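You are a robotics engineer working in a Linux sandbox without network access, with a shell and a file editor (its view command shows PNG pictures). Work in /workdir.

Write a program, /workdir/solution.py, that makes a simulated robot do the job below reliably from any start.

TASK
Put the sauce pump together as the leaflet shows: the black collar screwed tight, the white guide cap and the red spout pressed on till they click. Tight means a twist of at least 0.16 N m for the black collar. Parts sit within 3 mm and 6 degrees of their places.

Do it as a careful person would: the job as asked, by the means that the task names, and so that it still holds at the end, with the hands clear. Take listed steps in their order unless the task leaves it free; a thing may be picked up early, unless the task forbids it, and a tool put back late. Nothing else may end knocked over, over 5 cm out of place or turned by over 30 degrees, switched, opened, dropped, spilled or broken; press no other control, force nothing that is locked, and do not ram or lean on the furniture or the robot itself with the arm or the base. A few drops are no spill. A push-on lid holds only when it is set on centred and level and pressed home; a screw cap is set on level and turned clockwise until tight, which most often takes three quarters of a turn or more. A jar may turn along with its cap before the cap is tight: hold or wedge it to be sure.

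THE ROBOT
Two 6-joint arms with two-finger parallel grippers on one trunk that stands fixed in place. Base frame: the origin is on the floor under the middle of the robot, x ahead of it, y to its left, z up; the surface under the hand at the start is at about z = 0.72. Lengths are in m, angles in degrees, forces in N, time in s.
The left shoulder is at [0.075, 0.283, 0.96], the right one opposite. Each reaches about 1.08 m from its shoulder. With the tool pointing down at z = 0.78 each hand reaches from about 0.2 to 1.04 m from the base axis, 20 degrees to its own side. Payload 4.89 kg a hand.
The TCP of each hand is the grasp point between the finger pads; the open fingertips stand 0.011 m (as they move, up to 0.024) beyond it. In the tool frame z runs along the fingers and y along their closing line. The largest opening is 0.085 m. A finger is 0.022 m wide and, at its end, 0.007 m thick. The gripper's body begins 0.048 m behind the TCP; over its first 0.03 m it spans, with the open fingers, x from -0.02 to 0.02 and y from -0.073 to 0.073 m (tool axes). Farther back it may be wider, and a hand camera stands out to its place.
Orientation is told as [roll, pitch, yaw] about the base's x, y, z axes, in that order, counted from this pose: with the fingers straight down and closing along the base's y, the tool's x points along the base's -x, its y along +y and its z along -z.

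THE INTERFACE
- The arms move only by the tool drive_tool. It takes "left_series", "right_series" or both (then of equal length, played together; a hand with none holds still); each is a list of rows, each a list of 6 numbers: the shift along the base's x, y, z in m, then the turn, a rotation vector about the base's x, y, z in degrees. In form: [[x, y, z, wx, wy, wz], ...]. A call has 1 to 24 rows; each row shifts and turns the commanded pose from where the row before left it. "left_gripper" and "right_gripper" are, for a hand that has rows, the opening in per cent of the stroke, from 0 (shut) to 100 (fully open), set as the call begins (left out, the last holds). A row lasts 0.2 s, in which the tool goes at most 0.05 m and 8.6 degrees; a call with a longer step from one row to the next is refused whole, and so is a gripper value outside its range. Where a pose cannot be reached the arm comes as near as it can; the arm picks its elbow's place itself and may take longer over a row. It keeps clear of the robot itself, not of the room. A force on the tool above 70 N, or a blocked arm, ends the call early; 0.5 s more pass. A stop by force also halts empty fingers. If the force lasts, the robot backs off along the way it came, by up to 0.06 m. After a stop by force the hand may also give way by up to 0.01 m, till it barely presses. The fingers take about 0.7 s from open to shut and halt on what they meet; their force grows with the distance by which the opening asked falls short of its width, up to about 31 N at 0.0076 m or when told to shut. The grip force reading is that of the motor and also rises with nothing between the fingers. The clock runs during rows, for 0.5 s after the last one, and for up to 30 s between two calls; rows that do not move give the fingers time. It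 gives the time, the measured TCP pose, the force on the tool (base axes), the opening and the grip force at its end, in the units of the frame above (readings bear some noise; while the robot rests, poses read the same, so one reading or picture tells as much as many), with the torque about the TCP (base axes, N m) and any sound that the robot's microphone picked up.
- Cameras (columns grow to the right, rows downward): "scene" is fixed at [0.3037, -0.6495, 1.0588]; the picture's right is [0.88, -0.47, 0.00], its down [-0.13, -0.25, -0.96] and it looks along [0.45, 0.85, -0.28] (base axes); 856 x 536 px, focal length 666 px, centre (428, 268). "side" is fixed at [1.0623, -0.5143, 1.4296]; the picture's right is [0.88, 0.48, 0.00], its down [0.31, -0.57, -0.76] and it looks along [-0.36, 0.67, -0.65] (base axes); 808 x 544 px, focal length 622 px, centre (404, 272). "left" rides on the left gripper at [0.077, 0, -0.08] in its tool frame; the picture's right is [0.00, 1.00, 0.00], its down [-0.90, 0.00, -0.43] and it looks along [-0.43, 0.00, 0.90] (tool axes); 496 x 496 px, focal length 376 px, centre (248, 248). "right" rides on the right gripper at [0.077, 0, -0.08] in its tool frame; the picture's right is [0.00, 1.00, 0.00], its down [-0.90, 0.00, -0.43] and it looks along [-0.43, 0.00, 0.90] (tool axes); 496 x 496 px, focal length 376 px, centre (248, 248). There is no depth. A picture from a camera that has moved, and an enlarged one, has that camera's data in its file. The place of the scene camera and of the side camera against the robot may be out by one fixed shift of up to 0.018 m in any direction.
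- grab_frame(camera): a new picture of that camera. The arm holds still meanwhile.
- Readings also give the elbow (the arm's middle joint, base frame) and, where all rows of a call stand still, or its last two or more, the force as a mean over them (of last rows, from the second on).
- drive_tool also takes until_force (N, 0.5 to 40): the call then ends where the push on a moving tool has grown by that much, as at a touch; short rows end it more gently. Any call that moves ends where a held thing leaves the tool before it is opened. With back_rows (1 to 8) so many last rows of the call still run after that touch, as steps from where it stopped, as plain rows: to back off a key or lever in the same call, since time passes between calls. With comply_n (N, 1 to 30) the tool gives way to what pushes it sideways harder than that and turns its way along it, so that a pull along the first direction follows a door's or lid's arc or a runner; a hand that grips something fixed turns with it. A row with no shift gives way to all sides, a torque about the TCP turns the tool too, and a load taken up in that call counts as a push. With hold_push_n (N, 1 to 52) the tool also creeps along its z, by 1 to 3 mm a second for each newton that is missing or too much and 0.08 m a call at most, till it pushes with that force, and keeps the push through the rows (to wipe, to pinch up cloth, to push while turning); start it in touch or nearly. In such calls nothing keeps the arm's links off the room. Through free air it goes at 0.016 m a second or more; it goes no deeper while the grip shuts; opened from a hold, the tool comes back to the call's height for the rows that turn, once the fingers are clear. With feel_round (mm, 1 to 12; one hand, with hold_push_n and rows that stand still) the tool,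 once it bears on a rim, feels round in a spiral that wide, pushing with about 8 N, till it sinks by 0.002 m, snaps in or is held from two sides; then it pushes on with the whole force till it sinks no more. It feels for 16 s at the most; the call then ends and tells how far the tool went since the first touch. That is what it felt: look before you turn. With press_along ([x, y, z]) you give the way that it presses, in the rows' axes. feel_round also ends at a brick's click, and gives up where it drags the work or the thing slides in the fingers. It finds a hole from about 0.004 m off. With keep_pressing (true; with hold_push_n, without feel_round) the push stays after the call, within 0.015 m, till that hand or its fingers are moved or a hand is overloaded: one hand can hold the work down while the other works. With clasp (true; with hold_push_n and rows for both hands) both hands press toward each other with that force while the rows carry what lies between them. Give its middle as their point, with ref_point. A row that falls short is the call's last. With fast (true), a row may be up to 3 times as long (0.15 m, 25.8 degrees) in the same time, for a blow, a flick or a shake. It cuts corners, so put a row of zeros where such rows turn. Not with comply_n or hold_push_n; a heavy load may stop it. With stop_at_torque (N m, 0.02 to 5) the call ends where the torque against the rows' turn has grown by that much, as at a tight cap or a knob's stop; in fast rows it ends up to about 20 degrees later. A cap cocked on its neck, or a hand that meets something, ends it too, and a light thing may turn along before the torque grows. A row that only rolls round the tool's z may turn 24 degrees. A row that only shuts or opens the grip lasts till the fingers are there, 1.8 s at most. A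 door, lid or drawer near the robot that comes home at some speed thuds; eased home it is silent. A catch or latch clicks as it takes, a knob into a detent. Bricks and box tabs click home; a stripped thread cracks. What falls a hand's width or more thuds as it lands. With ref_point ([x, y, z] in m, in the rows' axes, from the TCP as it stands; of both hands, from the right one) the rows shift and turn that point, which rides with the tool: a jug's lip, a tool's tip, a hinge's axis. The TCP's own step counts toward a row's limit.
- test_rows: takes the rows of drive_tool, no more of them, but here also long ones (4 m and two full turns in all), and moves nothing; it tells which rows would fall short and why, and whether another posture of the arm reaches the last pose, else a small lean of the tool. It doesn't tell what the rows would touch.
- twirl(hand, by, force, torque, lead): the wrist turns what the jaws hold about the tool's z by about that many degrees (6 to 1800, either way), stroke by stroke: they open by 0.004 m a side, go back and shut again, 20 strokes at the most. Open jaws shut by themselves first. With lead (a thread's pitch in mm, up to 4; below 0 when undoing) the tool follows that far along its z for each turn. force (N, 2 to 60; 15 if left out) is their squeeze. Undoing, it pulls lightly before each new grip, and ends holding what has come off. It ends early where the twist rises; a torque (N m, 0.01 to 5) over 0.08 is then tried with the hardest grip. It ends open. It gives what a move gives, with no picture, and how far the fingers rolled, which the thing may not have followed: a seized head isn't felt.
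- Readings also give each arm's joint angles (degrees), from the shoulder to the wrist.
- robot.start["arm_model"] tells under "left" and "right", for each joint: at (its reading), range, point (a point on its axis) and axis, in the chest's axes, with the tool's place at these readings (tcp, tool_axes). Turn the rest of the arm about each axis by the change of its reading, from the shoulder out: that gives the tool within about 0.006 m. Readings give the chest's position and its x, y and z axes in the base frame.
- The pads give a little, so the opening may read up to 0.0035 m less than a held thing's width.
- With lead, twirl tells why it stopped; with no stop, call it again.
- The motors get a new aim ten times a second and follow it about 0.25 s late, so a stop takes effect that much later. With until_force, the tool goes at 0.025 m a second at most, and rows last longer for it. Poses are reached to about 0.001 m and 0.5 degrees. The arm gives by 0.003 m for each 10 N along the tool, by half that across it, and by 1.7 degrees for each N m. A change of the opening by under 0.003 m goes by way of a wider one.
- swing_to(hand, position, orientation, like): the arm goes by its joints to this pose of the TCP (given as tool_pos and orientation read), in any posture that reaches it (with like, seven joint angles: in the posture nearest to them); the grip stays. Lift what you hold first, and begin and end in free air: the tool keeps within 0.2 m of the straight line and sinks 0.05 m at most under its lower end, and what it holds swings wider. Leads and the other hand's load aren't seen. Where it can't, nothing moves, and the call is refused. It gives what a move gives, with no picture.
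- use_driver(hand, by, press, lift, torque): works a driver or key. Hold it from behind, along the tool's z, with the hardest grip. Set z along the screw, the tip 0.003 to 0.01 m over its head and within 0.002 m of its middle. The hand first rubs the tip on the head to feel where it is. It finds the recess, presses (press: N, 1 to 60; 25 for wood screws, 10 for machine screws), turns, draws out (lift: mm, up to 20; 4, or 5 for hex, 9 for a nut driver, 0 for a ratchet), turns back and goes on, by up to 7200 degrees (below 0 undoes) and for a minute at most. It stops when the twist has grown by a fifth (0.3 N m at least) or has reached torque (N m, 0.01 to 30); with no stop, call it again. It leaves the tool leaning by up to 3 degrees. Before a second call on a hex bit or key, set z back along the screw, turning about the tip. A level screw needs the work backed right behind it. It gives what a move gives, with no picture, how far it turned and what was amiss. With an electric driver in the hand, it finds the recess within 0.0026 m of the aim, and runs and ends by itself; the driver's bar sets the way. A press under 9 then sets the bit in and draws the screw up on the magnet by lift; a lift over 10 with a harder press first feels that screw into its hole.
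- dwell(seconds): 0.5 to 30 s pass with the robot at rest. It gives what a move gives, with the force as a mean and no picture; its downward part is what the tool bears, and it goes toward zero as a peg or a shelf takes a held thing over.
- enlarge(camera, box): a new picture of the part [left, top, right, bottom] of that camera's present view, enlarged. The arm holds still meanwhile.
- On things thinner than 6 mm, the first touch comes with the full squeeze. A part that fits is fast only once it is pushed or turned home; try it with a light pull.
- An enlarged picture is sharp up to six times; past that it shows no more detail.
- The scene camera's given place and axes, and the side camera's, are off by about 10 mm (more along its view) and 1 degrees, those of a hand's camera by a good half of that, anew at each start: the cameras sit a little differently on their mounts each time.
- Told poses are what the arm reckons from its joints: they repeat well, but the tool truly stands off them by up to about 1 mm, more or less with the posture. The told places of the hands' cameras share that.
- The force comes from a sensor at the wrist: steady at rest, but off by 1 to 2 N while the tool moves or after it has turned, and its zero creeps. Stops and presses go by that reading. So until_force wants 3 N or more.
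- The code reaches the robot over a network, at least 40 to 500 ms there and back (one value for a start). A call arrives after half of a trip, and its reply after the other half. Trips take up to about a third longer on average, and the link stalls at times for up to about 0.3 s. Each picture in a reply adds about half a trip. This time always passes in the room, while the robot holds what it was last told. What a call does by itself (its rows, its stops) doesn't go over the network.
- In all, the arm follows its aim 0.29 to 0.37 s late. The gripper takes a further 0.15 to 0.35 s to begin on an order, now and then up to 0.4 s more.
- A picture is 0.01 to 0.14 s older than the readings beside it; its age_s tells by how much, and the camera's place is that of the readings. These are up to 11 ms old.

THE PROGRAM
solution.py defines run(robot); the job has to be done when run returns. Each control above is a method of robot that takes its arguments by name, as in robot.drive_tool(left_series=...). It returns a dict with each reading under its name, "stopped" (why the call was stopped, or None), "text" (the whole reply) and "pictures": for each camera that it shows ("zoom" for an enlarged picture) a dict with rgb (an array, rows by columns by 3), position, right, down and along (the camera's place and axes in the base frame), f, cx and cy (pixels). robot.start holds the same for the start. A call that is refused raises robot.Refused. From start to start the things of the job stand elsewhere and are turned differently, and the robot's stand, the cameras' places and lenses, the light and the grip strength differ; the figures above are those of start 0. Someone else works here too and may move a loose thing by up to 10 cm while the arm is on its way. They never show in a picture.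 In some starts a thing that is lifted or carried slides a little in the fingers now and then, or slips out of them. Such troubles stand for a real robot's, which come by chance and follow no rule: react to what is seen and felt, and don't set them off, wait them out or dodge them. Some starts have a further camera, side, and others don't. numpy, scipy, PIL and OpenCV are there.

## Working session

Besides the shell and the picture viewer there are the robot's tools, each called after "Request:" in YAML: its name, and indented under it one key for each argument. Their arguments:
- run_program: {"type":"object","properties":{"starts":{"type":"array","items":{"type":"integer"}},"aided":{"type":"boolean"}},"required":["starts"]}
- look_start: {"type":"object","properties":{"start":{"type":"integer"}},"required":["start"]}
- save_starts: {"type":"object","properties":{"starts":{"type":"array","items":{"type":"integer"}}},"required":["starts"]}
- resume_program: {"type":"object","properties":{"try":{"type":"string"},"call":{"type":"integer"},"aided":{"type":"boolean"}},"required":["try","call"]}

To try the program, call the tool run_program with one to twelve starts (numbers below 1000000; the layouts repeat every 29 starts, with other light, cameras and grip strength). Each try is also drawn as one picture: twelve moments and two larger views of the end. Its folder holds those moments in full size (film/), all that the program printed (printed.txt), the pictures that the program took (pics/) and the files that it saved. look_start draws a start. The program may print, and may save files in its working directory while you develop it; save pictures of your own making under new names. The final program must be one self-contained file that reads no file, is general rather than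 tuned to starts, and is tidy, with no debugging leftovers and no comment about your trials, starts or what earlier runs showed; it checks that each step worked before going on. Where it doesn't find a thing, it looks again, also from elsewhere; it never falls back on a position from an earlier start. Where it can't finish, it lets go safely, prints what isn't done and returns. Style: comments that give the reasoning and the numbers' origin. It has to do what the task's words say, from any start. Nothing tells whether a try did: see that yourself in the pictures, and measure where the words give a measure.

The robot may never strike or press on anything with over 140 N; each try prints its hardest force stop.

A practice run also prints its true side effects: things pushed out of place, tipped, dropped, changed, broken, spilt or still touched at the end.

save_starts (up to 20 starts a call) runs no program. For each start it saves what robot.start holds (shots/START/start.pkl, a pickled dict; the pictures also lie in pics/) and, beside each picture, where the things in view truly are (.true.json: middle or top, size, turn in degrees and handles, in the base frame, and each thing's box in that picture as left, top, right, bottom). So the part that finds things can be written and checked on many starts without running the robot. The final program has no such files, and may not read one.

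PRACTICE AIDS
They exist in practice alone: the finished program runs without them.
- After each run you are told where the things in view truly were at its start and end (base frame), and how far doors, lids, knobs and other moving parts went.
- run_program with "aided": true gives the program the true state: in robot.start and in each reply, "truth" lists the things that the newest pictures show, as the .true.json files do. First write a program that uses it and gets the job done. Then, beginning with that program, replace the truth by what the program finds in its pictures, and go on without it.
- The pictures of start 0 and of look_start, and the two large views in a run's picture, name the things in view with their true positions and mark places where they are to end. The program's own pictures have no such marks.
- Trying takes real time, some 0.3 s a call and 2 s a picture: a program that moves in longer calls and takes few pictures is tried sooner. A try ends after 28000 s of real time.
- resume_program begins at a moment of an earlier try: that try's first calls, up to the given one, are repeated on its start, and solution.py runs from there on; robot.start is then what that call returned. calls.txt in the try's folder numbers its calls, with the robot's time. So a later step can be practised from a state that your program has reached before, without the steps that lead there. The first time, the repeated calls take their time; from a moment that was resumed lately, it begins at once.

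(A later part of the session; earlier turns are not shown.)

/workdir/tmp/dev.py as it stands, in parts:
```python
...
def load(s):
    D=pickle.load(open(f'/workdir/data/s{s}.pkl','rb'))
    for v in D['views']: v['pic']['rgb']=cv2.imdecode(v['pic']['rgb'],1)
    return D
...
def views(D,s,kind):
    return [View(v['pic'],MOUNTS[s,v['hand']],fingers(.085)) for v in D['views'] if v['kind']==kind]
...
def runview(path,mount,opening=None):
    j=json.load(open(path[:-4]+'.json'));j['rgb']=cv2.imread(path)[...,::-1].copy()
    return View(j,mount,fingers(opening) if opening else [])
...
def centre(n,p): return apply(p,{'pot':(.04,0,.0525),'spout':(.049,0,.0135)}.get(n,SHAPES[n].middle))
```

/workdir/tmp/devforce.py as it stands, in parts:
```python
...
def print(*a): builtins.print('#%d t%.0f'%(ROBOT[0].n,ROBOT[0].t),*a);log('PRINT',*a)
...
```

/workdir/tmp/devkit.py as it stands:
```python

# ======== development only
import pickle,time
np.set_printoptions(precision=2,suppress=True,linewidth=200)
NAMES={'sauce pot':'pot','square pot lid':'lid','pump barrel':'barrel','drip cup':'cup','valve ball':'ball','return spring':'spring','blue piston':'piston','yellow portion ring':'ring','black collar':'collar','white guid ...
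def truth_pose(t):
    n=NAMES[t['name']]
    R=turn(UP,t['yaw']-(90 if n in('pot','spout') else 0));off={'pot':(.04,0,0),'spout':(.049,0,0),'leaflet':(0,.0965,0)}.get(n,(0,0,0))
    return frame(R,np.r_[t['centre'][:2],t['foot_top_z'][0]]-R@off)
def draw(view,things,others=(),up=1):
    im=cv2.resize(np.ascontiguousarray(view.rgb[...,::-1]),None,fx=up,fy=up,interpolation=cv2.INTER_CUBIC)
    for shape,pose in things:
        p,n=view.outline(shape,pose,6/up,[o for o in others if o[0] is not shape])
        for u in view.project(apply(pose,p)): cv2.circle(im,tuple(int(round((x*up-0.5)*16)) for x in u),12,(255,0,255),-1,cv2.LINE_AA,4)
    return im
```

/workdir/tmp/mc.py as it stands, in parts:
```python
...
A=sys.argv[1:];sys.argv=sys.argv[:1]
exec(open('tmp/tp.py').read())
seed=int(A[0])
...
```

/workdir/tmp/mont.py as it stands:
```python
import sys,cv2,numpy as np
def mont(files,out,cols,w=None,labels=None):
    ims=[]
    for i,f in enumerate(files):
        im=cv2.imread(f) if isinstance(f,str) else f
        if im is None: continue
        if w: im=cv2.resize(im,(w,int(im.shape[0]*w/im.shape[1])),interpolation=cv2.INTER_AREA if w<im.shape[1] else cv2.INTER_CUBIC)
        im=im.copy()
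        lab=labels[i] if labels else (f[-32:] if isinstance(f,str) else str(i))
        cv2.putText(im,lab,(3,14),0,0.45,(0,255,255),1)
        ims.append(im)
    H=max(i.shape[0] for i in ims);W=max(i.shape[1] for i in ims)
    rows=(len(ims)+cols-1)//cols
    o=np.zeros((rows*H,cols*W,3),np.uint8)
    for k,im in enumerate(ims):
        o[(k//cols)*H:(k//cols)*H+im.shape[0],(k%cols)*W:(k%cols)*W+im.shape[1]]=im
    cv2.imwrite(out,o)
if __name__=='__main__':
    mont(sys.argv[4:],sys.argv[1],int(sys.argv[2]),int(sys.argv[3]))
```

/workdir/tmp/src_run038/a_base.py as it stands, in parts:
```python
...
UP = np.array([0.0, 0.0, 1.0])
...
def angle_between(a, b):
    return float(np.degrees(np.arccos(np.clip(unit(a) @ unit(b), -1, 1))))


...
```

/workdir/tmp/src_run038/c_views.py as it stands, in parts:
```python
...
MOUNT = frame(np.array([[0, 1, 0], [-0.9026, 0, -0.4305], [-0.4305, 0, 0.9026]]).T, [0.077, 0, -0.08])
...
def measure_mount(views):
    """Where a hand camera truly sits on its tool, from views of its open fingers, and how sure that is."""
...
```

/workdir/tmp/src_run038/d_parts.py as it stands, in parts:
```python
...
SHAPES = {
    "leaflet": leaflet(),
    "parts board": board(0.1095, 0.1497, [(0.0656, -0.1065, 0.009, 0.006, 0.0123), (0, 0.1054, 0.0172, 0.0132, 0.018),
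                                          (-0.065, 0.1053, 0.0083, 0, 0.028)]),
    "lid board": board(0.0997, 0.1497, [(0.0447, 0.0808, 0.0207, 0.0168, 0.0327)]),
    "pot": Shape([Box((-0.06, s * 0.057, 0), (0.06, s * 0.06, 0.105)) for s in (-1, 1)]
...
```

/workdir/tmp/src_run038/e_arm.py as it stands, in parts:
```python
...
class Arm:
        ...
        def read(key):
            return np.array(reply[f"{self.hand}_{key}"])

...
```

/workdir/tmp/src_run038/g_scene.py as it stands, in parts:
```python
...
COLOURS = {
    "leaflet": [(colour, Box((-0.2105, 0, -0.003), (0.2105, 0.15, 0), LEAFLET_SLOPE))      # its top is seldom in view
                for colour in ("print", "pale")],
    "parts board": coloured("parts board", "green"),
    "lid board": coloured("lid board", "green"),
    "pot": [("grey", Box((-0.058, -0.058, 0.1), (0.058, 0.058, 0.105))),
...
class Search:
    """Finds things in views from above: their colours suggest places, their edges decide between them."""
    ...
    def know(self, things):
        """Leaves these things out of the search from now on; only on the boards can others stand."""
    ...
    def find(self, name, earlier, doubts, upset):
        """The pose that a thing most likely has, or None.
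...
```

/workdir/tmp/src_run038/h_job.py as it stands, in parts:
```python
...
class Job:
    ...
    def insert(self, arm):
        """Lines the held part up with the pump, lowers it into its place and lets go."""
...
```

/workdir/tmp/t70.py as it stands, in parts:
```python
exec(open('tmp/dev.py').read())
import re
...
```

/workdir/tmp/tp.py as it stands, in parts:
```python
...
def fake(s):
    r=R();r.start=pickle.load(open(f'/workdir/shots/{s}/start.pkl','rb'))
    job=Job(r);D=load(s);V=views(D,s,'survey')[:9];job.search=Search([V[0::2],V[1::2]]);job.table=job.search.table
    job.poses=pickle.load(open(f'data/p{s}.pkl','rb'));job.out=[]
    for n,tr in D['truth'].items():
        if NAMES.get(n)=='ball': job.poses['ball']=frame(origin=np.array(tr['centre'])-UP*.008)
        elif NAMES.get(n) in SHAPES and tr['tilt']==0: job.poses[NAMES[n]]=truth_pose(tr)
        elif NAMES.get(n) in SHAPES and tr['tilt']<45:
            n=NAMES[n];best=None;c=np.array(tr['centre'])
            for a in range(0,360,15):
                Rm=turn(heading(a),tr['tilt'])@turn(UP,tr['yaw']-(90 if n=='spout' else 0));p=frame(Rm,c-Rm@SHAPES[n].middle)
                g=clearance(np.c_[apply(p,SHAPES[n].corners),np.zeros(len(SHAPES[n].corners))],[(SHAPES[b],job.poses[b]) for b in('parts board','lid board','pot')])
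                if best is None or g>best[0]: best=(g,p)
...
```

Request:
run_program:
  starts: [98,100,102,20,21,22,23,24,25,26,27,28]

```text
start 98: the program ran to its end; ended at 772 s after 301 calls; force stops 0; side effects: none; picture: runs/038_start98/film.png
truly, at the start (base frame, m): sauce pot middle [0.858, 0.182, 0.772], turned -98.0 degrees; square pot lid middle [0.664, 0.482, 0.742], turned -69.0 degrees; pump barrel middle [0.72, 0.311, 0.791], turned 115.0 degrees; drip cup middle [0.793, 0.454, 0.743], turned -105.0 degrees; valve ball middle [0.664, 0.144, 0.728], turned -114.0 degrees; return spring middle [0.889, -0.186, 0.77], turned -114.0 degrees; blue piston middle [0.794, -0.082, 0.769], turned -138.0 degrees; yellow portion ring middle [0.948, -0.136, 0.727], turned -108.0 degrees; black collar middle [0.726, -0.028, 0.737], turned -96.0 degrees; white guide cap middle [0.797, -0.241, 0.726], turned 140.0 degrees; red spout middle [0.659, -0.26, 0.733], turned -94.0 degrees; pot lid board middle [0.75, 0.395, 0.736], turned -90.0 degrees; pump parts board middle [0.75, -0.085, 0.734], turned -90.0 degrees
truly, at the end (base frame, m): sauce pot middle [0.858, 0.182, 0.772], turned -98.0 degrees; square pot lid middle [0.898, 0.176, 0.831], turned -97.0 degrees; pump barrel middle [0.898, 0.176, 0.807], turned 73.0 degrees; drip cup middle [0.789, 0.192, 0.745], turned -98.0 degrees; valve ball middle [0.898, 0.176, 0.758], turned 117.0 degrees; return spring middle [0.899, 0.176, 0.794], turned -87.0 degrees; blue piston middle [0.898, 0.176, 0.878], turned -106.0 degrees; yellow portion ring middle [0.898, 0.176, 0.882], turned -66.0 degrees; black collar middle [0.898, 0.176, 0.844], turned -103.0 degrees; white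 guide cap middle [0.898, 0.176, 0.869], turned -142.0 degrees; red spout middle [0.849, 0.183, 0.921], turned -98.0 degrees
The pump is put together.

start 100: the program ran to its end; ended at 908 s after 339 calls; force stops 0; side effects: none; picture: runs/038_start100/film.png
truly, at the start (base frame, m): sauce pot middle [0.727, 0.169, 0.772], turned -85.0 degrees; square pot lid middle [0.738, 0.38, 0.742], turned -76.0 degrees; pump barrel middle [0.804, 0.577, 0.739], turned -169.0 degrees; drip cup middle [0.913, 0.292, 0.742], turned -166.0 degrees; valve ball middle [0.673, -0.1, 0.736], turned -32.0 degrees; return spring middle [0.613, 0.054, 0.762], turned -9.0 degrees; blue piston middle [0.643, -0.246, 0.761], turned 145.0 degrees; yellow portion ring middle [0.778, -0.015, 0.735], turned 18.0 degrees; black collar middle [0.71, 0.009, 0.737], turned -167.0 degrees; white guide cap middle [1.021, -0.211, 0.726], turned -158.0 degrees; red spout middle [0.768, -0.235, 0.738], turned 47.0 degrees; pump parts board middle [0.75, -0.085, 0.734], turned -90.0 degrees; pot lid board middle [0.761, 0.398, 0.736], turned -91.0 degrees
truly, at the end (base frame, m): sauce pot middle [0.726, 0.172, 0.772], turned -89.0 degrees; square pot lid middle [0.766, 0.173, 0.831], turned -89.0 degrees; pump barrel middle [0.767, 0.173, 0.807], turned -95.0 degrees; drip cup middle [0.657, 0.171, 0.745], turned -127.0 degrees; valve ball middle [0.767, 0.173, 0.758], turned 6.0 degrees; return spring middle [0.767, 0.173, 0.794], turned -25.0 degrees; blue piston middle [0.767, 0.173, 0.878], turned -175.0 degrees; yellow portion ring middle [0.767, 0.173, 0.882], turned 50.0 degrees; black collar middle [0.766, 0.173, 0.844], turned -144.0 degrees; white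 guide cap middle [0.767, 0.173, 0.869], turned -89.0 degrees; red spout middle [0.718, 0.171, 0.921], turned -88.0 degrees
barrel: the barrel is not where it was expected
ring: the fingers missed the ring
The pump is put together.

start 102: the program ran to its end; ended at 615 s after 242 calls; force stops 0; side effects: none; picture: runs/038_start102/film.png
truly, at the start (base frame, m): sauce pot middle [0.747, 0.108, 0.772], turned -133.0 degrees; square pot lid middle [0.902, 0.403, 0.742], turned -22.0 degrees; pump barrel middle [1.032, 0.359, 0.783], turned -57.0 degrees; drip cup middle [0.82, 0.208, 0.74], turned 79.0 degrees; valve ball middle [0.504, -0.055, 0.736], turned -169.0 degrees; return spring middle [0.455, -0.06, 0.77], turned 94.0 degrees; blue piston middle [0.558, -0.041, 0.769], turned -174.0 degrees; yellow portion ring middle [0.589, 0.182, 0.727], turned 109.0 degrees; black collar middle [0.846, -0.037, 0.729], turned 50.0 degrees; white guide cap middle [0.707, 0.288, 0.726], turned 11.0 degrees; red spout middle [0.559, -0.114, 0.741], turned -59.0 degrees; pump parts board middle [0.545, -0.072, 0.734], turned -144.0 degrees
truly, at the end (base frame, m): sauce pot middle [0.747, 0.108, 0.772], turned -133.0 degrees; square pot lid middle [0.776, 0.08, 0.831], turned -42.0 degrees; pump barrel middle [0.776, 0.08, 0.807], turned -23.0 degrees; drip cup middle [0.696, 0.155, 0.745], turned 86.0 degrees; valve ball middle [0.776, 0.08, 0.758], turned 62.0 degrees; return spring middle [0.776, 0.08, 0.794], turned 88.0 degrees; blue piston middle [0.776, 0.08, 0.878], turned 173.0 degrees; yellow portion ring middle [0.775, 0.08, 0.882], turned 152.0 degrees; black collar middle [0.776, 0.08, 0.844], turned 69.0 degrees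; white guide cap middle [0.776, 0.08, 0.869], turned -36.0 degrees; red spout middle [0.74, 0.113, 0.921], turned -133.0 degrees
The pump is put together.

start 20: the program ran to its end; ended at 712 s after 277 calls; force stops 0; side effects: none; picture: runs/038_start20/film.png
truly, at the start (base frame, m): sauce pot middle [0.772, 0.152, 0.772], turned -45.0 degrees; square pot lid middle [0.97, 0.367, 0.742], turned -163.0 degrees; pump barrel middle [0.745, 0.285, 0.783], turned -56.0 degrees; drip cup middle [0.861, 0.051, 0.735], turned -137.0 degrees; valve ball middle [0.506, -0.006, 0.736], turned 176.0 degrees; return spring middle [0.968, 0.005, 0.762], turned 148.0 degrees; blue piston middle [0.499, -0.116, 0.761], turned -151.0 degrees; yellow portion ring middle [0.84, -0.089, 0.732], turned -28.0 degrees; black collar middle [0.603, -0.24, 0.729], turned -125.0 degrees; white guide cap middle [0.694, 0.013, 0.734], turned 104.0 degrees; red spout middle [0.746, -0.146, 0.741], turned 100.0 degrees; pump parts board middle [0.656, -0.066, 0.734], turned -135.0 degrees
truly, at the end (base frame, m): sauce pot middle [0.77, 0.155, 0.772], turned -49.0 degrees; square pot lid middle [0.801, 0.181, 0.831], turned -139.0 degrees; pump barrel middle [0.801, 0.18, 0.807], turned -85.0 degrees; drip cup middle [0.718, 0.109, 0.745], turned -99.0 degrees; valve ball middle [0.801, 0.18, 0.758], turned -150.0 degrees; return spring middle [0.801, 0.18, 0.794], turned 124.0 degrees; blue piston middle [0.802, 0.18, 0.878], turned -98.0 degrees; yellow portion ring middle [0.802, 0.18, 0.882], turned 21.0 degrees; black collar middle [0.801, 0.181, 0.844], turned -134.0 degrees; white guide cap middle [0.801, 0.18, 0.869], turned 130.0 degrees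; red spout middle [0.765, 0.148, 0.921], turned -48.0 degrees
The pump is put together.

start 21: the program ran to its end; ended at 992 s after 325 calls; force stops 0; side effects: none; picture: runs/038_start21/film.png
truly, at the start (base frame, m): sauce pot middle [0.818, 0.155, 0.772], turned -92.0 degrees; square pot lid middle [0.635, 0.444, 0.742], turned -5.0 degrees; pump barrel middle [0.792, 0.307, 0.791], turned 65.0 degrees; drip cup middle [0.777, 0.564, 0.735], turned -101.0 degrees; valve ball middle [0.911, 0.048, 0.728], turned 90.0 degrees; return spring middle [0.672, -0.25, 0.731], turned 2.0 degrees; blue piston middle [0.599, 0.013, 0.769], turned -32.0 degrees; yellow portion ring middle [0.586, 0.102, 0.727], turned 119.0 degrees; black collar middle [0.9, -0.021, 0.735], turned 87.0 degrees; white guide cap middle [0.644, 0.075, 0.726], turned 61.0 degrees; red spout middle [0.763, -0.249, 0.733], turned 92.0 degrees; pump parts board middle [0.742, -0.088, 0.734], turned -90.0 degrees; pot lid board middle [0.75, 0.395, 0.736], turned -90.0 degrees; take-away box right side middle [0.642, 0.252, 0.611], turned to 0.0 degrees (shut 90.0, open 0.0); take-away box right back ear middle [0.642, 0.137, 0.611], turned to 0.0 degrees (shut 90.0, open 0.0); take-away box right front ear middle [0.642, 0.367, 0.611], turned to -0.0 degrees (shut 90.0, open 0.0)
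truly, at the end (base frame, m): sauce pot middle [0.818, 0.155, 0.772], turned -93.0 degrees; square pot lid middle [0.858, 0.153, 0.831], turned -92.0 degrees; pump barrel middle [0.858, 0.153, 0.807], turned 1.0 degrees; drip cup middle [0.777, 0.564, 0.735], turned -101.0 degrees; valve ball middle [0.858, 0.153, 0.758], turned 82.0 degrees; return spring middle [0.672, -0.25, 0.731], turned 2.0 degrees; blue piston middle [0.599, 0.013, 0.769], turned -32.0 degrees; yellow portion ring middle [0.586, 0.102, 0.727], turned 119.0 degrees; black collar middle [0.858, 0.153, 0.844], turned -157.0 degrees; white guide cap middle [0.644, 0.075, 0.726], turned 61.0 degrees; red spout middle [0.763, -0.249, 0.733], turned 92.0 degrees
truly, parts that move: take-away box right side turns from 90 (shut) to 0 (open) degrees: 0 at the start, 0 to 0 on the way, 0 at the end; take-away box right back ear turns from 90 (shut) to 0 (open) degrees: 0 at the start, 0 to 0 on the way, 0 at the end; take-away box right front ear turns from 90 (shut) to 0 (open) degrees: -0 at the start, -0 to -0 on the way, -0 at the end; take-away box right lid wing turns from 90 (shut) to 0 (open) degrees: 0 at the start, 0 to 0 on the way, 0 at the end
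lid: the lid slipped out of the fingers
ball: the right arm has no free way
ball: the right arm has no free way
ball: the right arm has no free way
ball: the right arm has no free way
ball: the right arm has no free way
ball: the right arm has no free way
ball: the right arm has no free way
ball: the right arm has no free way
Not fitted: ball, spring, piston, cap, ring, cup, spout

start 22: the program ran to its end; ended at 637 s after 242 calls; force stops 0; side effects: none; picture: runs/038_start22/film.png
truly, at the start (base frame, m): sauce pot middle [0.711, 0.125, 0.772], turned 43.0 degrees; square pot lid middle [0.931, 0.394, 0.742], turned -28.0 degrees; pump barrel middle [0.985, 0.185, 0.791], turned 146.0 degrees; drip cup middle [0.774, 0.232, 0.735], turned -146.0 degrees; valve ball middle [0.364, -0.021, 0.728], turned 137.0 degrees; return spring middle [0.819, 0.017, 0.762], turned -134.0 degrees; blue piston middle [0.805, -0.117, 0.761], turned -175.0 degrees; yellow portion ring middle [0.641, -0.151, 0.735], turned -37.0 degrees; black collar middle [0.558, 0.095, 0.737], turned 3.0 degrees; white guide cap middle [0.581, -0.175, 0.734], turned 139.0 degrees; red spout middle [0.508, -0.11, 0.738], turned 164.0 degrees; leaflet middle [0.963, -0.167, 0.853], turned -139.0 degrees; pump parts board middle [0.585, -0.061, 0.734], turned -132.0 degrees
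truly, at the end (base frame, m): sauce pot middle [0.71, 0.125, 0.772], turned 42.0 degrees; square pot lid middle [0.683, 0.155, 0.831], turned -47.0 degrees; pump barrel middle [0.683, 0.154, 0.807], turned 83.0 degrees; drip cup middle [0.757, 0.074, 0.745], turned -170.0 degrees; valve ball middle [0.683, 0.154, 0.758], turned -177.0 degrees; return spring middle [0.683, 0.155, 0.794], turned -166.0 degrees; blue piston middle [0.683, 0.154, 0.878], turned -137.0 degrees; yellow portion ring middle [0.683, 0.154, 0.882], turned -39.0 degrees; black collar middle [0.683, 0.155, 0.844], turned -3.0 degrees; white guide cap middle [0.683, 0.154, 0.869], turned -169.0 degrees; red spout middle [0.716, 0.118, 0.921], turned 43.0 degrees
The pump is put together.

start 23: the program ran to its end; ended at 685 s after 269 calls; force stops 0; side effects: none; picture: runs/038_start23/film.png
truly, at the start (base frame, m): sauce pot middle [0.711, 0.182, 0.772], turned 46.0 degrees; square pot lid middle [0.849, 0.319, 0.742], turned 138.0 degrees; pump barrel middle [0.937, 0.259, 0.791], turned 82.0 degrees; drip cup middle [1.02, 0.387, 0.735], turned -36.0 degrees; valve ball middle [0.437, -0.153, 0.728], turned -27.0 degrees; return spring middle [0.636, -0.015, 0.77], turned -64.0 degrees; blue piston middle [0.775, -0.035, 0.761], turned 131.0 degrees; yellow portion ring middle [0.523, -0.177, 0.731], turned -84.0 degrees; black collar middle [0.676, -0.194, 0.729], turned 76.0 degrees; white guide cap middle [0.85, 0.067, 0.726], turned 158.0 degrees; red spout middle [0.55, -0.069, 0.741], turned 50.0 degrees; pot lid board middle [0.897, 0.289, 0.736], turned -133.0 degrees; leaflet middle [0.955, -0.133, 0.853], turned -135.0 degrees; pump parts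 board middle [0.541, -0.025, 0.734], turned -135.0 degrees
truly, at the end (base frame, m): sauce pot middle [0.711, 0.182, 0.772], turned 45.0 degrees; square pot lid middle [0.683, 0.21, 0.831], turned 136.0 degrees; pump barrel middle [0.683, 0.209, 0.807], turned 124.0 degrees; drip cup middle [0.761, 0.132, 0.745], turned 64.0 degrees; valve ball middle [0.683, 0.209, 0.758], turned -11.0 degrees; return spring middle [0.684, 0.209, 0.794], turned -13.0 degrees; blue piston middle [0.684, 0.209, 0.878], turned -174.0 degrees; yellow portion ring middle [0.684, 0.209, 0.882], turned -46.0 degrees; black collar middle [0.683, 0.21, 0.844], turned 152.0 degrees; white guide cap middle [0.683, 0.209, 0.869], turned -176.0 degrees; red spout middle [0.718, 0.175, 0.921], turned 45.0 degrees
spout: the spout is not where it was expected
The pump is put together.

start 24: the program ran to its end; ended at 709 s after 276 calls; force stops 0; side effects: none; picture: runs/038_start24/film.png
truly, at the start (base frame, m): sauce pot middle [0.798, 0.178, 0.772], turned -143.0 degrees; square pot lid middle [0.942, 0.471, 0.742], turned -158.0 degrees; pump barrel middle [0.962, 0.114, 0.783], turned -7.0 degrees; drip cup middle [1.063, 0.353, 0.742], turned -126.0 degrees; valve ball middle [0.431, -0.018, 0.728], turned 131.0 degrees; return spring middle [0.647, 0.247, 0.762], turned 133.0 degrees; blue piston middle [0.658, 0.135, 0.761], turned 175.0 degrees; yellow portion ring middle [0.463, 0.135, 0.727], turned 29.0 degrees; black collar middle [0.731, -0.197, 0.729], turned 101.0 degrees; white guide cap middle [0.543, -0.057, 0.734], turned 138.0 degrees; red spout middle [0.575, -0.162, 0.739], turned -22.0 degrees; pump parts board middle [0.576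, 0.011, 0.734], turned -135.0 degrees; pot lid board middle [0.916, 0.35, 0.736], turned -135.0 degrees
truly, at the end (base frame, m): sauce pot middle [0.798, 0.178, 0.772], turned -143.0 degrees; square pot lid middle [0.822, 0.146, 0.831], turned -142.0 degrees; pump barrel middle [0.822, 0.146, 0.807], turned -40.0 degrees; drip cup middle [0.756, 0.233, 0.745], turned -180.0 degrees; valve ball middle [0.822, 0.146, 0.758], turned 105.0 degrees; return spring middle [0.823, 0.147, 0.794], turned 86.0 degrees; blue piston middle [0.822, 0.147, 0.878], turned -143.0 degrees; yellow portion ring middle [0.822, 0.148, 0.882], turned -31.0 degrees; black collar middle [0.822, 0.146, 0.844], turned 94.0 degrees; white guide cap middle [0.822, 0.146, 0.869], turned 130.0 degrees; red spout middle [0.792, 0.186, 0.921], turned -143.0 degrees
ring: the fingers met something on their way to the ring
The pump is put together.

start 25: the program ran to its end; ended at 824 s after 330 calls; force stops 0; side effects: none; picture: runs/038_start25/film.png
truly, at the start (base frame, m): sauce pot middle [0.749, 0.145, 0.772], turned -91.0 degrees; square pot lid middle [0.675, 0.368, 0.742], turned 100.0 degrees; pump barrel middle [0.885, 0.48, 0.791], turned 93.0 degrees; drip cup middle [0.933, 0.135, 0.735], turned 30.0 degrees; valve ball middle [0.903, -0.018, 0.736], turned 64.0 degrees; return spring middle [0.817, -0.07, 0.77], turned 39.0 degrees; blue piston middle [0.809, 0.018, 0.769], turned -20.0 degrees; yellow portion ring middle [0.765, -0.239, 0.727], turned 80.0 degrees; black collar middle [0.881, -0.196, 0.735], turned 2.0 degrees; white guide cap middle [0.592, 0.087, 0.726], turned -19.0 degrees; red spout middle [0.66, -0.111, 0.741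], turned 6.0 degrees; pot lid board middle [0.75, 0.395, 0.736], turned -90.0 degrees; pump parts board middle [0.753, -0.077, 0.734], turned -93.0 degrees; leaflet middle [1.099, 0.196, 0.853], turned -88.0 degrees
truly, at the end (base frame, m): sauce pot middle [0.749, 0.145, 0.772], turned -91.0 degrees; square pot lid middle [0.789, 0.145, 0.831], turned 89.0 degrees; pump barrel middle [0.789, 0.144, 0.807], turned 99.0 degrees; drip cup middle [0.68, 0.146, 0.745], turned 75.0 degrees; return spring middle [0.789, 0.144, 0.794], turned 114.0 degrees; blue piston middle [0.79, 0.143, 0.878], turned -1.0 degrees; yellow portion ring middle [0.79, 0.143, 0.882], turned 147.0 degrees; black collar middle [0.789, 0.145, 0.844], turned 62.0 degrees; white guide cap middle [0.789, 0.144, 0.869], turned 23.0 degrees; red spout middle [0.741, 0.144, 0.921], turned -91.0 degrees
barrel: the barrel slipped out of the fingers
ring: the fingers missed the ring
The pump is put together.

start 26: the program ran to its end; ended at 814 s after 309 calls; force stops 0; side effects: none; picture: runs/038_start26/film.png
truly, at the start (base frame, m): sauce pot middle [0.795, 0.052, 0.772], turned 135.0 degrees; square pot lid middle [0.813, 0.31, 0.742], turned -132.0 degrees; pump barrel middle [1.071, 0.24, 0.791], turned -147.0 degrees; drip cup middle [0.981, 0.103, 0.739], turned 90.0 degrees; valve ball middle [0.702, -0.178, 0.728], turned -54.0 degrees; return spring middle [0.722, -0.183, 0.762], turned 137.0 degrees; blue piston middle [0.553, -0.247, 0.761], turned -160.0 degrees; yellow portion ring middle [0.676, 0.185, 0.727], turned 137.0 degrees; black collar middle [0.635, 0.109, 0.729], turned -8.0 degrees; white guide cap middle [0.589, 0.195,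 0.726], turned 42.0 degrees; red spout middle [0.584, -0.013, 0.741], turned 103.0 degrees; pump parts board middle [0.576, -0.06, 0.734], turned -135.0 degrees; leaflet middle [0.991, -0.149, 0.853], turned -135.0 degrees
truly, at the end (base frame, m): sauce pot middle [0.795, 0.052, 0.772], turned 135.0 degrees; square pot lid middle [0.767, 0.024, 0.831], turned -135.0 degrees; pump barrel middle [0.767, 0.023, 0.807], turned 174.0 degrees; drip cup middle [0.845, 0.1, 0.745], turned 20.0 degrees; valve ball middle [0.767, 0.023, 0.758], turned -23.0 degrees; return spring middle [0.767, 0.023, 0.794], turned -108.0 degrees; blue piston middle [0.767, 0.023, 0.878], turned -145.0 degrees; yellow portion ring middle [0.767, 0.022, 0.882], turned 87.0 degrees; black collar middle [0.767, 0.024, 0.844], turned 30.0 degrees; white guide cap middle [0.767, 0.023, 0.869], turned 18.0 degrees; red spout middle [0.802, 0.057, 0.921], turned 135.0 degrees
cap: the cap is not where it was expected
The pump is put together.

start 27: the program ran to its end; ended at 904 s after 314 calls; force stops 0; side effects: none; picture: runs/038_start27/film.png
truly, at the start (base frame, m): sauce pot middle [0.814, -0.068, 0.772], turned -129.0 degrees; square pot lid middle [0.905, 0.22, 0.742], turned -135.0 degrees; pump barrel middle [1.112, 0.264, 0.738], turned 130.0 degrees; drip cup middle [0.845, 0.08, 0.735], turned 38.0 degrees; valve ball middle [0.778, -0.261, 0.728], turned -74.0 degrees; return spring middle [0.614, -0.058, 0.77], turned 31.0 degrees; blue piston middle [0.55, -0.325, 0.761], turned -116.0 degrees; yellow portion ring middle [0.703, 0.135, 0.727], turned 153.0 degrees; black collar middle [0.525, -0.031, 0.736], turned -79.0 degrees;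 white guide cap middle [0.651, -0.307, 0.734], turned -80.0 degrees; red spout middle [0.559, -0.178, 0.741], turned 134.0 degrees; pump parts board middle [0.612, -0.166, 0.734], turned -135.0 degrees
truly, at the end (base frame, m): sauce pot middle [0.815, -0.067, 0.772], turned -131.0 degrees; square pot lid middle [0.845, -0.094, 0.831], turned -131.0 degrees; pump barrel middle [0.844, -0.094, 0.807], turned 11.0 degrees; drip cup middle [0.763, -0.021, 0.745], turned 21.0 degrees; return spring middle [0.844, -0.094, 0.794], turned 54.0 degrees; blue piston middle [0.844, -0.094, 0.878], turned -175.0 degrees; yellow portion ring middle [0.844, -0.093, 0.882], turned 118.0 degrees; black collar middle [0.845, -0.094, 0.844], turned -39.0 degrees; white guide cap middle [0.844, -0.094, 0.869], turned -85.0 degrees; red spout middle [0.807, -0.062, 0.921], turned -131.0 degrees
truly, parts that move: take-away box right front ear turns from 90 (shut) to 0 (open) degrees: -0 at the start, -0 to -0 on the way, -0 at the end; take-away box right side turns from 90 (shut) to 0 (open) degrees: 0 at the start, 0 to 0 on the way, 0 at the end; take-away box right back ear turns from 90 (shut) to 0 (open) degrees: 0 at the start, 0 to 0 on the way, 0 at the end; take-away box right lid wing turns from 90 (shut) to 0 (open) degrees: 0 at the start, 0 to 0 on the way, 0 at the end
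barrel: the barrel is not where it was expected
The pump is put together.

start 28: the program ran to its end; ended at 837 s after 325 calls; force stops 0; side effects: none; picture: runs/038_start28/film.png
truly, at the start (base frame, m): sauce pot middle [0.82, 0.076, 0.772], turned -141.0 degrees; square pot lid middle [0.907, 0.347, 0.742], turned -94.0 degrees; pump barrel middle [0.965, -0.009, 0.783], turned -73.0 degrees; drip cup middle [0.733, 0.254, 0.735], turned 10.0 degrees; valve ball middle [0.612, 0.012, 0.736], turned 69.0 degrees; return spring middle [0.738, 0.006, 0.737], turned -43.0 degrees; blue piston middle [0.517, 0.067, 0.761], turned -9.0 degrees; yellow portion ring middle [0.698, -0.23, 0.732], turned 79.0 degrees; black collar middle [0.829, -0.156, 0.729], turned 160.0 degrees; white guide cap middle [0.674, 0.181, 0.726], turned 61.0 degrees; red spout middle [0.52, -0.085, 0.741], turned -89.0 degrees; pump parts board middle [0.612, -0.095, 0.734], turned -135.0 degrees; pot lid board middle [0.964, 0.252, 0.736], turned -139.0 degrees
truly, at the end (base frame, m): sauce pot middle [0.82, 0.076, 0.772], turned -141.0 degrees; square pot lid middle [0.845, 0.045, 0.831], turned -140.0 degrees; pump barrel middle [0.845, 0.045, 0.807], turned 2.0 degrees; drip cup middle [0.775, 0.13, 0.745], turned 14.0 degrees; valve ball middle [0.845, 0.045, 0.758], turned 36.0 degrees; return spring middle [0.844, 0.046, 0.794], turned -90.0 degrees; blue piston middle [0.845, 0.045, 0.878], turned 51.0 degrees; yellow portion ring middle [0.845, 0.045, 0.882], turned 128.0 degrees; black collar middle [0.845, 0.045, 0.844], turned -168.0 degrees; white guide cap middle [0.845, 0.045, 0.869], turned 15.0 degrees; red spout middle [0.814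, 0.084, 0.921], turned -141.0 degrees
truly, parts that move: smoker lid turns from 0 (shut) to 102 (open) degrees: -0 at the start, -0 to -0 on the way, -0 at the end; smoker chimney cap turns from 0 (shut) to 100 (open) degrees: 100 at the start, 100 to 100 on the way, 100 at the end
spring: the spring is not where it was expected
The pump is put together.
```

```bash
cd /workdir; tail -60 runs/038_start21/calls.txt | head -5; ls runs/038_start25/pics | wc -l; cat tmp/picof.py; grep -n "twirl" runs/038_start25/calls.txt | tail -1;  grep -n "twirl" runs/038_start27/calls.txt | tail -1
```

```text
266 810.3 s grab_frame
267 816.0 s drive_tool
268 816.4 s grab_frame
269 822.5 s drive_tool
270 824.4 s drive_tool
216
import sys,glob
def picof(run,call):
    k=0
    for l in open(f'/workdir/runs/{run}/calls.txt'):
        w=l.split()
        if w and w[0].isdigit() and w[3] in('enlarge','grab_frame'):
            k+=1
            if int(w[0])==call: return [p for p in sorted(glob.glob(f'/workdir/runs/{run}/pics/*.png')) if '/000_' not in p][k-1]
def checks(run,name):
    return [(int(l.split()[0][1:]),l.split()[-1]) for l in open(f'/workdir/runs/{run}/log.txt') if f'CHECK {name}' in l]
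if __name__=='__main__':
    for run in sorted(glob.glob('/workdir/runs/020_*')):
        run=run.split('/')[-1]
        for c,r in checks(run,sys.argv[1]): print(picof(run,c)[9:],end=' ')
149:149 456.8 s twirl
156:156 518.9 s twirl
```

View /workdir/runs/038_start21/film.png

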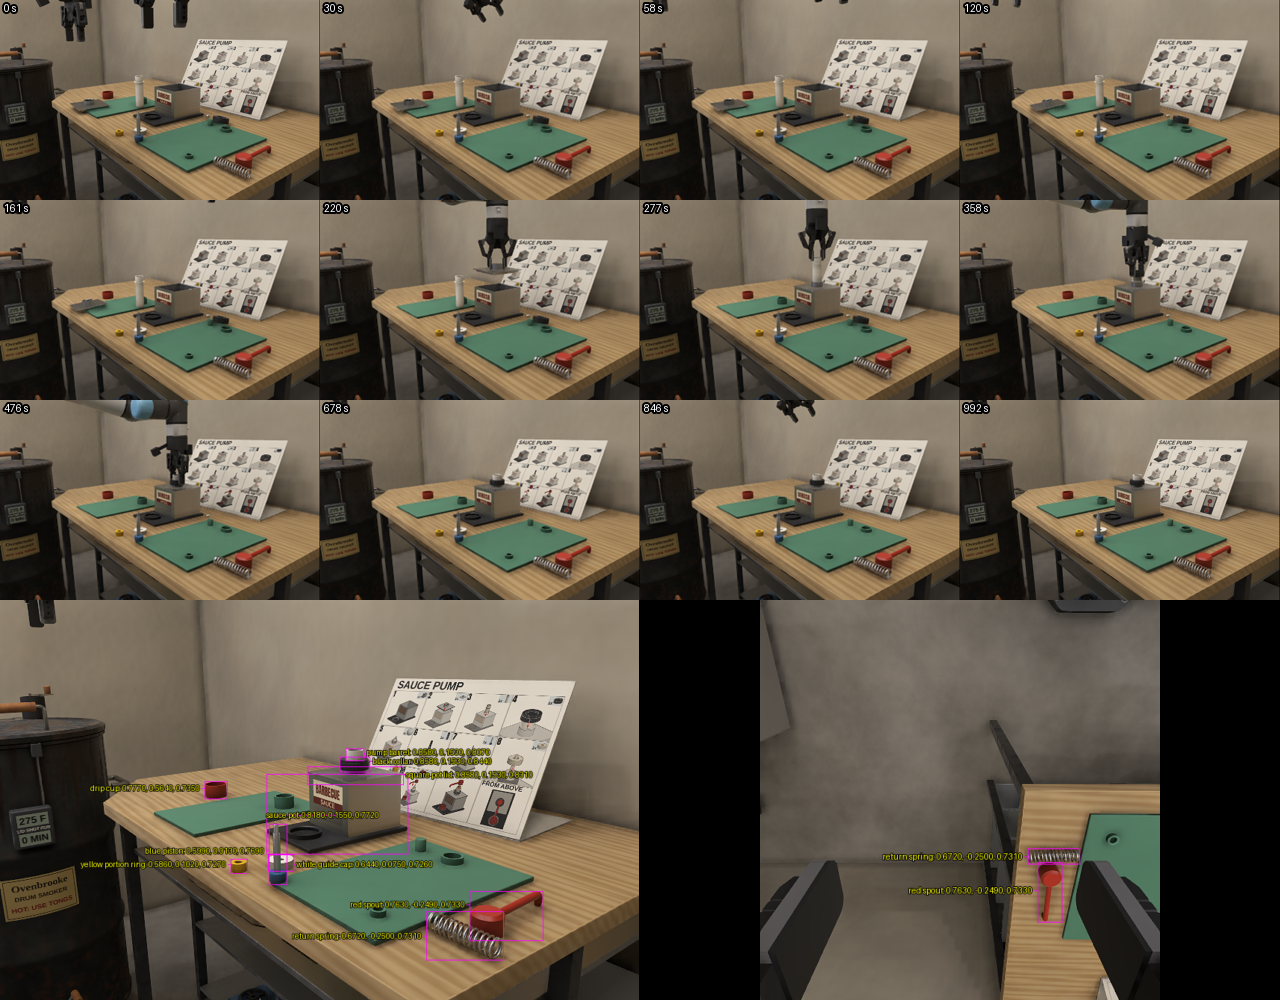

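Request:
save_starts:
  starts: [20,21,22,23,24,25,26,27,28]

```text
shots/20: start.pkl, pics/000_scene.true.json, pics/000_right.true.json, pics/000_left.true.json, pics/000_side.true.json
shots/21: start.pkl, pics/000_scene.true.json, pics/000_right.true.json, pics/000_left.true.json, pics/000_side.true.json
shots/22: start.pkl, pics/000_scene.true.json, pics/000_right.true.json, pics/000_left.true.json, pics/000_side.true.json
shots/23: start.pkl, pics/000_scene.true.json, pics/000_right.true.json, pics/000_left.true.json, pics/000_side.true.json
shots/24: start.pkl, pics/000_scene.true.json, pics/000_right.true.json, pics/000_left.true.json, pics/000_side.true.json
shots/25: start.pkl, pics/000_scene.true.json, pics/000_right.true.json, pics/000_left.true.json, pics/000_side.true.json
shots/26: start.pkl, pics/000_scene.true.json, pics/000_right.true.json, pics/000_left.true.json, pics/000_side.true.json
shots/27: start.pkl, pics/000_scene.true.json, pics/000_right.true.json, pics/000_left.true.json, pics/000_side.true.json
shots/28: start.pkl, pics/000_scene.true.json, pics/000_right.true.json, pics/000_left.true.json, pics/000_side.true.json
```

```bash
cd /workdir && export OMP_NUM_THREADS=1 OPENBLAS_NUM_THREADS=1; ls runs/038_start21/pics/*.png | head -24 | xargs -n1 basename | tr '\n' ' '; cat runs/038_start21/pics/001_*.json; echo; cat > tmp/mk2.py <<'EOF'
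exec(open('tmp/dev.py').read())
for s in map(int,sys.argv[1:]):
    run=f'runs/038_start{s}/pics/';pics=[p for p in sorted(glob.glob(run+'*.png')) if '/000_' not in p]
    M={h:measure_mount([runview(p,MOUNT) for p in pics[2*i:2*i+2]]) for i,h in enumerate(('left','right'))}
    first=[p for p in pics if 'zoom' not in p][:9]
    cams=[[runview(p,M[h][0],.085) for p in first if h in p] for h in('left','right')]
    S=Search(cams);P={}
    for n in COLOURS:
        p=S.find(n,None,[],True)
        if p is not None: P[n]=p
        S.know([(SHAPES[k],v) for k,v in P.items()])
    T={}
    for f in glob.glob(f'shots/{s}/pics/*.true.json'):
        d=json.load(open(f))
        for t in (d if isinstance(d,list) else d['things']): T[NAMES.get(t['name'],t['name'])]=t
    print(s,[round(m[1],2) for m in M.values()],{n:((centre(n,P[n])-T[n]['centre'])*1e3).round().astype(int).tolist()+[round(angle_between(P[n][:3,2],UP)),T[n].get('tilt')] if n in P and n in T else n in P for n in SHAPES if n!='leaflet'},flush=True)
    pickle.dump(dict(poses=P,table=S.table,back=S.back),open(f'data/q{s}.pkl','wb'))
EOF
(python3 tmp/mk2.py 20 22 23 24 > tmp/a.txt 2>&1 &); python3 tmp/mk2.py 21 25 26 27 28; cat tmp/a.txt
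```

```text
000_left.png 000_right.png 000_scene.png 000_side.png 001_zoom.png 002_zoom.png 003_zoom.png 004_zoom.png 008_left.png 011_left.png 013_left.png 016_left.png 020_left.png 025_right.png 028_right.png 030_right.png 033_right.png 038_zoom.png 041_zoom.png 044_zoom.png 056_left.png 058_left.png 061_left.png 063_left.png {"position": [0.4398, 0.217, 1.0889], "right": [0.0003, 1.0, 0.0007], "down": [0.9034, -0.0006, 0.4288], "along": [0.4288, 0.0005, -0.9034], "f": 751.9, "cx": 496.0, "cy": 0.0, "age_s": 0.109}
21 [0.96, 0.96] {'parts board': [-1, 1, 0, 0, 0], 'lid board': [-1, 0, 0, 0, 0], 'pot': [-1, 0, 1, 0, 0], 'lid': [0, 1, 0, 1, 0], 'barrel': [0, 0, 0, 0, 0], 'collar': [1, 2, -3, 5, 14], 'ball': [-1, 1, 0, 0, 0], 'spring': [1, 0, -1, 89, 90], 'piston': [0, 1, 0, 0, 0], 'cap': [0, 1, 0, 1, 0], 'ring': [0, 0, 1, 1, 0], 'cup': [1, 0, 0, 0, 0], 'spout': [1, 1, 0, 0, 0]}
25 [0.97, 0.96] {'parts board': [0, -1, 0, 0, 0], 'lid board': [-1, -1, 0, 0, 0], 'pot': [0, -1, 1, 0, 0], 'lid': [0, -1, -1, 0, 0], 'barrel': [0, -1, 0, 0, 0], 'collar': [1, -1, -4, 5, 13], 'ball': [-1, 0, 0, 0, 0], 'spring': [1, 0, -1, 1, 0], 'piston': [1, 0, -1, 0, 0], 'cap': [1, -1, 0, 1, 0], 'ring': [0, -1, 0, 0, 0], 'cup': [0, -1, -1, 0, 0], 'spout': [0, -1, 2, 1, 0]}
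26 [0.94, 0.95] {'parts board': [0, 0, 0, 0, 0], 'lid board': True, 'pot': [1, 0, 1, 0, 0], 'lid': [0, 0, 0, 1, 0], 'barrel': [0, 1, 0, 0, 0], 'collar': [0, -1, -1, 0, 0], 'ball': [0, 0, 0, 0, 61], 'spring': [0, -1, 1, 1, 0], 'piston': [0, -1, 0, 0, 0], 'cap': [1, 0, 0, 0, 0], 'ring': [1, 0, -1, 1, 0], 'cup': [1, 0, -3, 6, 11], 'spout': [1, 0, 1, 1, 0]}
27 [0.94, 0.98] {'parts board': [-1, 0, 0, 0, 0], 'lid board': True, 'pot': [0, -1, 1, 0, 0], 'lid': [0, 0, 1, 0, 0], 'barrel': [0, 0, 1, 88, 87], 'collar': [0, 0, -2, 10, 15], 'ball': [-1, 0, 0, 0, 0], 'spring': [1, 0, 1, 1, 0], 'piston': [0, -1, 0, 0, 0], 'cap': [-1, 0, 1, 2, 0], 'ring': [1, 0, 0, 1, 0], 'cup': [1, 0, 0, 0, 0], 'spout': [0, 0, 3, 2, 0]}
28 [0.98, 0.97] {'parts board': [-1, 0, 0, 0, 0], 'lid board': [0, 2, 0, 0, 0], 'pot': [-1, 1, 1, 0, 0], 'lid': [0, 1, 1, 0, 0], 'barrel': [0, 1, 0, 0, 0], 'collar': [0, 1, -1, 1, 0], 'ball': [-1, 2, 0, 0, 0], 'spring': [-5, -4, -3, 85, 83], 'piston': [-1, 1, 0, 0, 0], 'cap': [1, 1, 0, 1, 0], 'ring': [1, 0, -4, 1, 35], 'cup': [1, 1, 0, 0, 0], 'spout': [0, 1, 1, 1, 0]}
20 [0.98, 0.97] {'parts board': [0, 0, 0, 0, 0], 'lid board': True, 'pot': [1, -1, 1, 0, 0], 'lid': [1, 0, 1, 1, 0], 'barrel': [1, -1, 0, 0, 0], 'collar': [1, 0, 0, 0, 0], 'ball': [1, 0, 0, 0, 0], 'spring': [2, 0, 0, 1, 0], 'piston': [1, 0, 0, 0, 0], 'cap': [1, 0, 1, 1, 0], 'ring': [2, 0, -4, 1, 32], 'cup': [1, 0, 0, 0, 0], 'spout': [2, 0, 2, 0, 1]}
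22 [0.97, 0.99] {'parts board': [-2, 1, 0, 0, 0], 'lid board': True, 'pot': [-1, 0, 1, 0, 0], 'lid': [0, -1, -1, 0, 0], 'barrel': [0, -1, -1, 0, 0], 'collar': [-1, 0, 0, 0, 0], 'ball': [-1, 2, 0, 0, 0], 'spring': [-1, 0, 1, 2, 0], 'piston': [-1, 0, -1, 1, 0], 'cap': [-1, 0, 0, 0, 0], 'ring': [-1, 0, -1, 1, 0], 'cup': [-1, 0, -1, 1, 0], 'spout': [-1, 0, 0, 5, 4]}
23 [0.98, 0.98] {'parts board': [0, 2, 0, 0, 0], 'lid board': [-1, 1, 0, 0, 0], 'pot': [0, 0, 1, 0, 0], 'lid': [0, 1, -1, 0, 0], 'barrel': [1, 0, -1, 0, 0], 'collar': [0, 0, 0, 1, 0], 'ball': [0, 2, 0, 0, 0], 'spring': [0, 1, 2, 1, 0], 'piston': [0, 0, 0, 0, 0], 'cap': [0, 0, 1, 1, 0], 'ring': [0, 0, -3, 2, 24], 'cup': [0, 0, -1, 0, 0], 'spout': [0, 0, 2, 1, 0]}
24 [0.98, 0.94] {'parts board': [0, 1, 0, 0, 0], 'lid board': [0, 1, 0, 0, 0], 'pot': [0, 0, 1, 0, 0], 'lid': [1, 0, -1, 6, 6], 'barrel': [0, 0, 0, 0, 0], 'collar': [0, 1, 0, 0, 0], 'ball': [0, 1, 0, 0, 0], 'spring': [1, 0, 1, 1, 0], 'piston': [0, 0, 1, 0, 0], 'cap': [0, 1, 0, 1, 0], 'ring': [0, 1, 0, 2, 0], 'cup': [2, 0, -6, 179, 18], 'spout': [0, 0, 2, 4, 5]}
```

```bash
cd /workdir && for s in 25 27; do awk -v s=$s '$4=="enlarge"||$4=="grab_frame"{k++} $4=="twirl"{last=k} END{print s,last}' runs/038_start$s/calls.txt; done; python3 - <<'EOF'
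import glob,sys
sys.path.insert(0,'/workdir/tmp')
import subprocess
fs=[]
for s in(25,27):
    k=last=0
    for l in open(f'/workdir/runs/038_start{s}/calls.txt'):
        w=l.split()
        if len(w)>3 and w[3] in('enlarge','grab_frame'): k+=1
        if len(w)>3 and w[3]=='twirl': last=k
    P=[p for p in sorted(glob.glob(f'/workdir/runs/038_start{s}/pics/*.png')) if '/000_' not in p]
    fs+=P[last+4:last+8]
subprocess.run(['python3','/workdir/tmp/mont.py','/workdir/tmp/m.jpg','4','320']+fs)
EOF
```

```text
25 47
27 46
```

View /workdir/tmp/m.jpg

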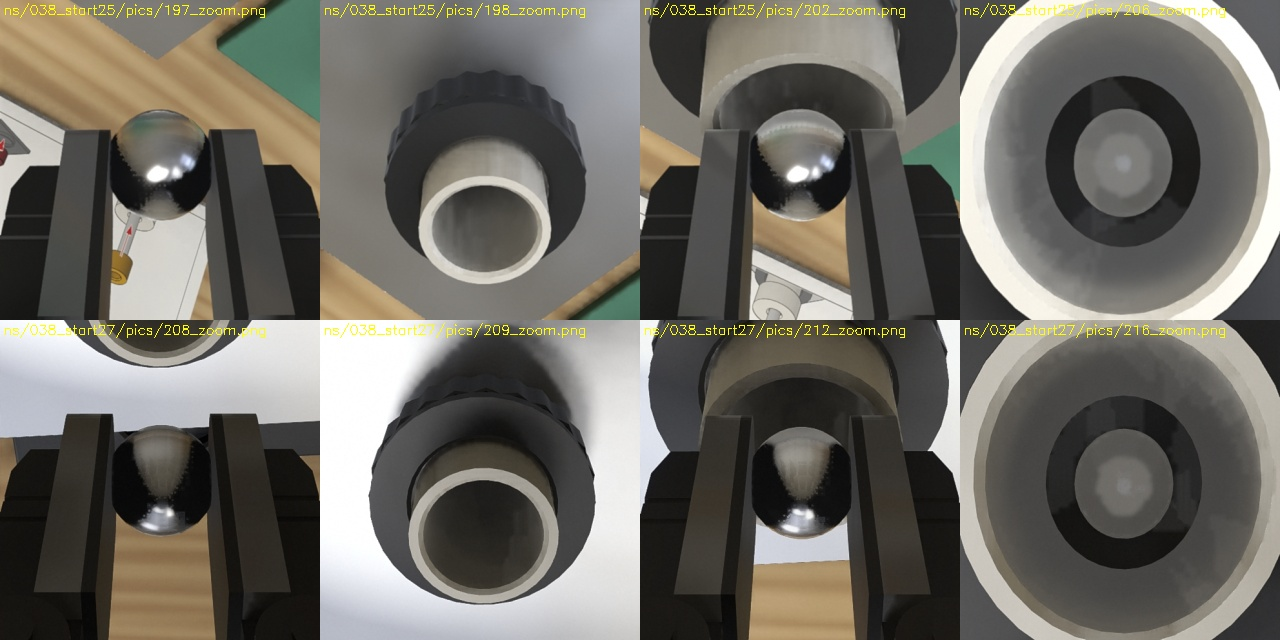

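```bash
cd /workdir && export OMP_NUM_THREADS=1 OPENBLAS_NUM_THREADS=1; python3 - <<'EOF'
s=open('tmp/tp.py').read()
old=s[s.index("    job=Job(r);D=load(s)"):s.index("    for n,tr in D['truth']")]
new='''    job=Job(r);job.out=[]
    if s<20:
        D=load(s);V=views(D,s,'survey')[:9];job.search=Search([V[0::2],V[1::2]]);job.table=job.search.table
        job.poses=pickle.load(open(f'data/p{s}.pkl','rb'))
    else:
        Q=pickle.load(open(f'data/q{s}.pkl','rb'));job.search=Search.__new__(Search);job.table=job.search.table=Q['table'];job.search.back=Q['back'];job.poses=Q['poses'];D={'truth':{}}
        for f in glob.glob(f'shots/{s}/pics/*.true.json'):
            d=json.load(open(f))
            for t in (d if isinstance(d,list) else d['things']):
                if 'tilt' in t and 'leaflet' not in t['name']: D['truth'][t['name']]=t
'''
open('tmp/tp.py','w').write(s.replace(old,new))
EOF
(python3 tmp/tp.py 20 22 23 24 > tmp/a.txt 2>&1 &); python3 tmp/tp.py 21 25 26 27 28; cat tmp/a.txt
```

```text
21 lid:l0/1 barr:l0/1 coll:l30/7 l0/1 ball:r30/4 FAIL(the right arm has no free way)spri:r30/9 l0/0 pist:l0/0 cap:l0/2 ring:l0/2 cup:l0/1 spou:r0/4 l0/2  1687 37s
25 lid:l0/1 barr:l0/1 coll:r0/4 l0/1 ball:l15/3 spri:l0/1 pist:l0/0 cap:l0/2 ring:r15/3 cup:l15/2 spou:l0/1  1529 23s
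26 lid:l0/1 barr:l45/6 l0/1 coll:l0/1 ball:spring>r0/0 l0/2 spri:l0/0 pist:l0/0 cap:l0/2 ring:l0/2 cup:l30/3 spou:l0/1  1492 28s
27 lid:l15/2 barr:l135/18 HO(3s) r0/2 coll:r0/1 ball:r0/2 spri:r0/0 pist:r0/1 cap:r0/2 ring:r0/2 cup:l0/1 spou:r0/1  1937 30s
28 lid:l0/1 barr:r45/7 l15/2 coll:r0/4 l0/1 ball:l0/2 spri:l60/9 l15/1 pist:l15/1 cap:l15/3 ring:r15/4 cup:l0/1 spou:l0/2  1710 68s
20 lid:l0/2 barr:l0/1 coll:l0/1 ball:l0/2 spri:l30/5 l0/0 pist:l0/0 cap:l0/2 ring:r30/7 l0/1 cup:l0/1 spou:l0/2  1537 25s
22 lid:l0/1 barr:l15/2 coll:l0/1 ball:l0/1 spri:l0/0 pist:r0/0 cap:l0/2 ring:l0/2 cup:l15/2 spou:l0/1  1363 21s
23 lid:l0/1 barr:l0/2 coll:l0/1 ball:l0/2 spri:l0/0 pist:l0/0 cap:l0/2 ring:l30/7 l0/2 cup:l15/3 spou:l0/1  1360 24s
24 lid:l15/2 barr:l15/2 coll:l0/2 ball:l15/3 spri:l0/0 pist:l0/0 cap:l0/2 ring:l0/2 cup:l45/5 spou:l0/2  1364 22s
```

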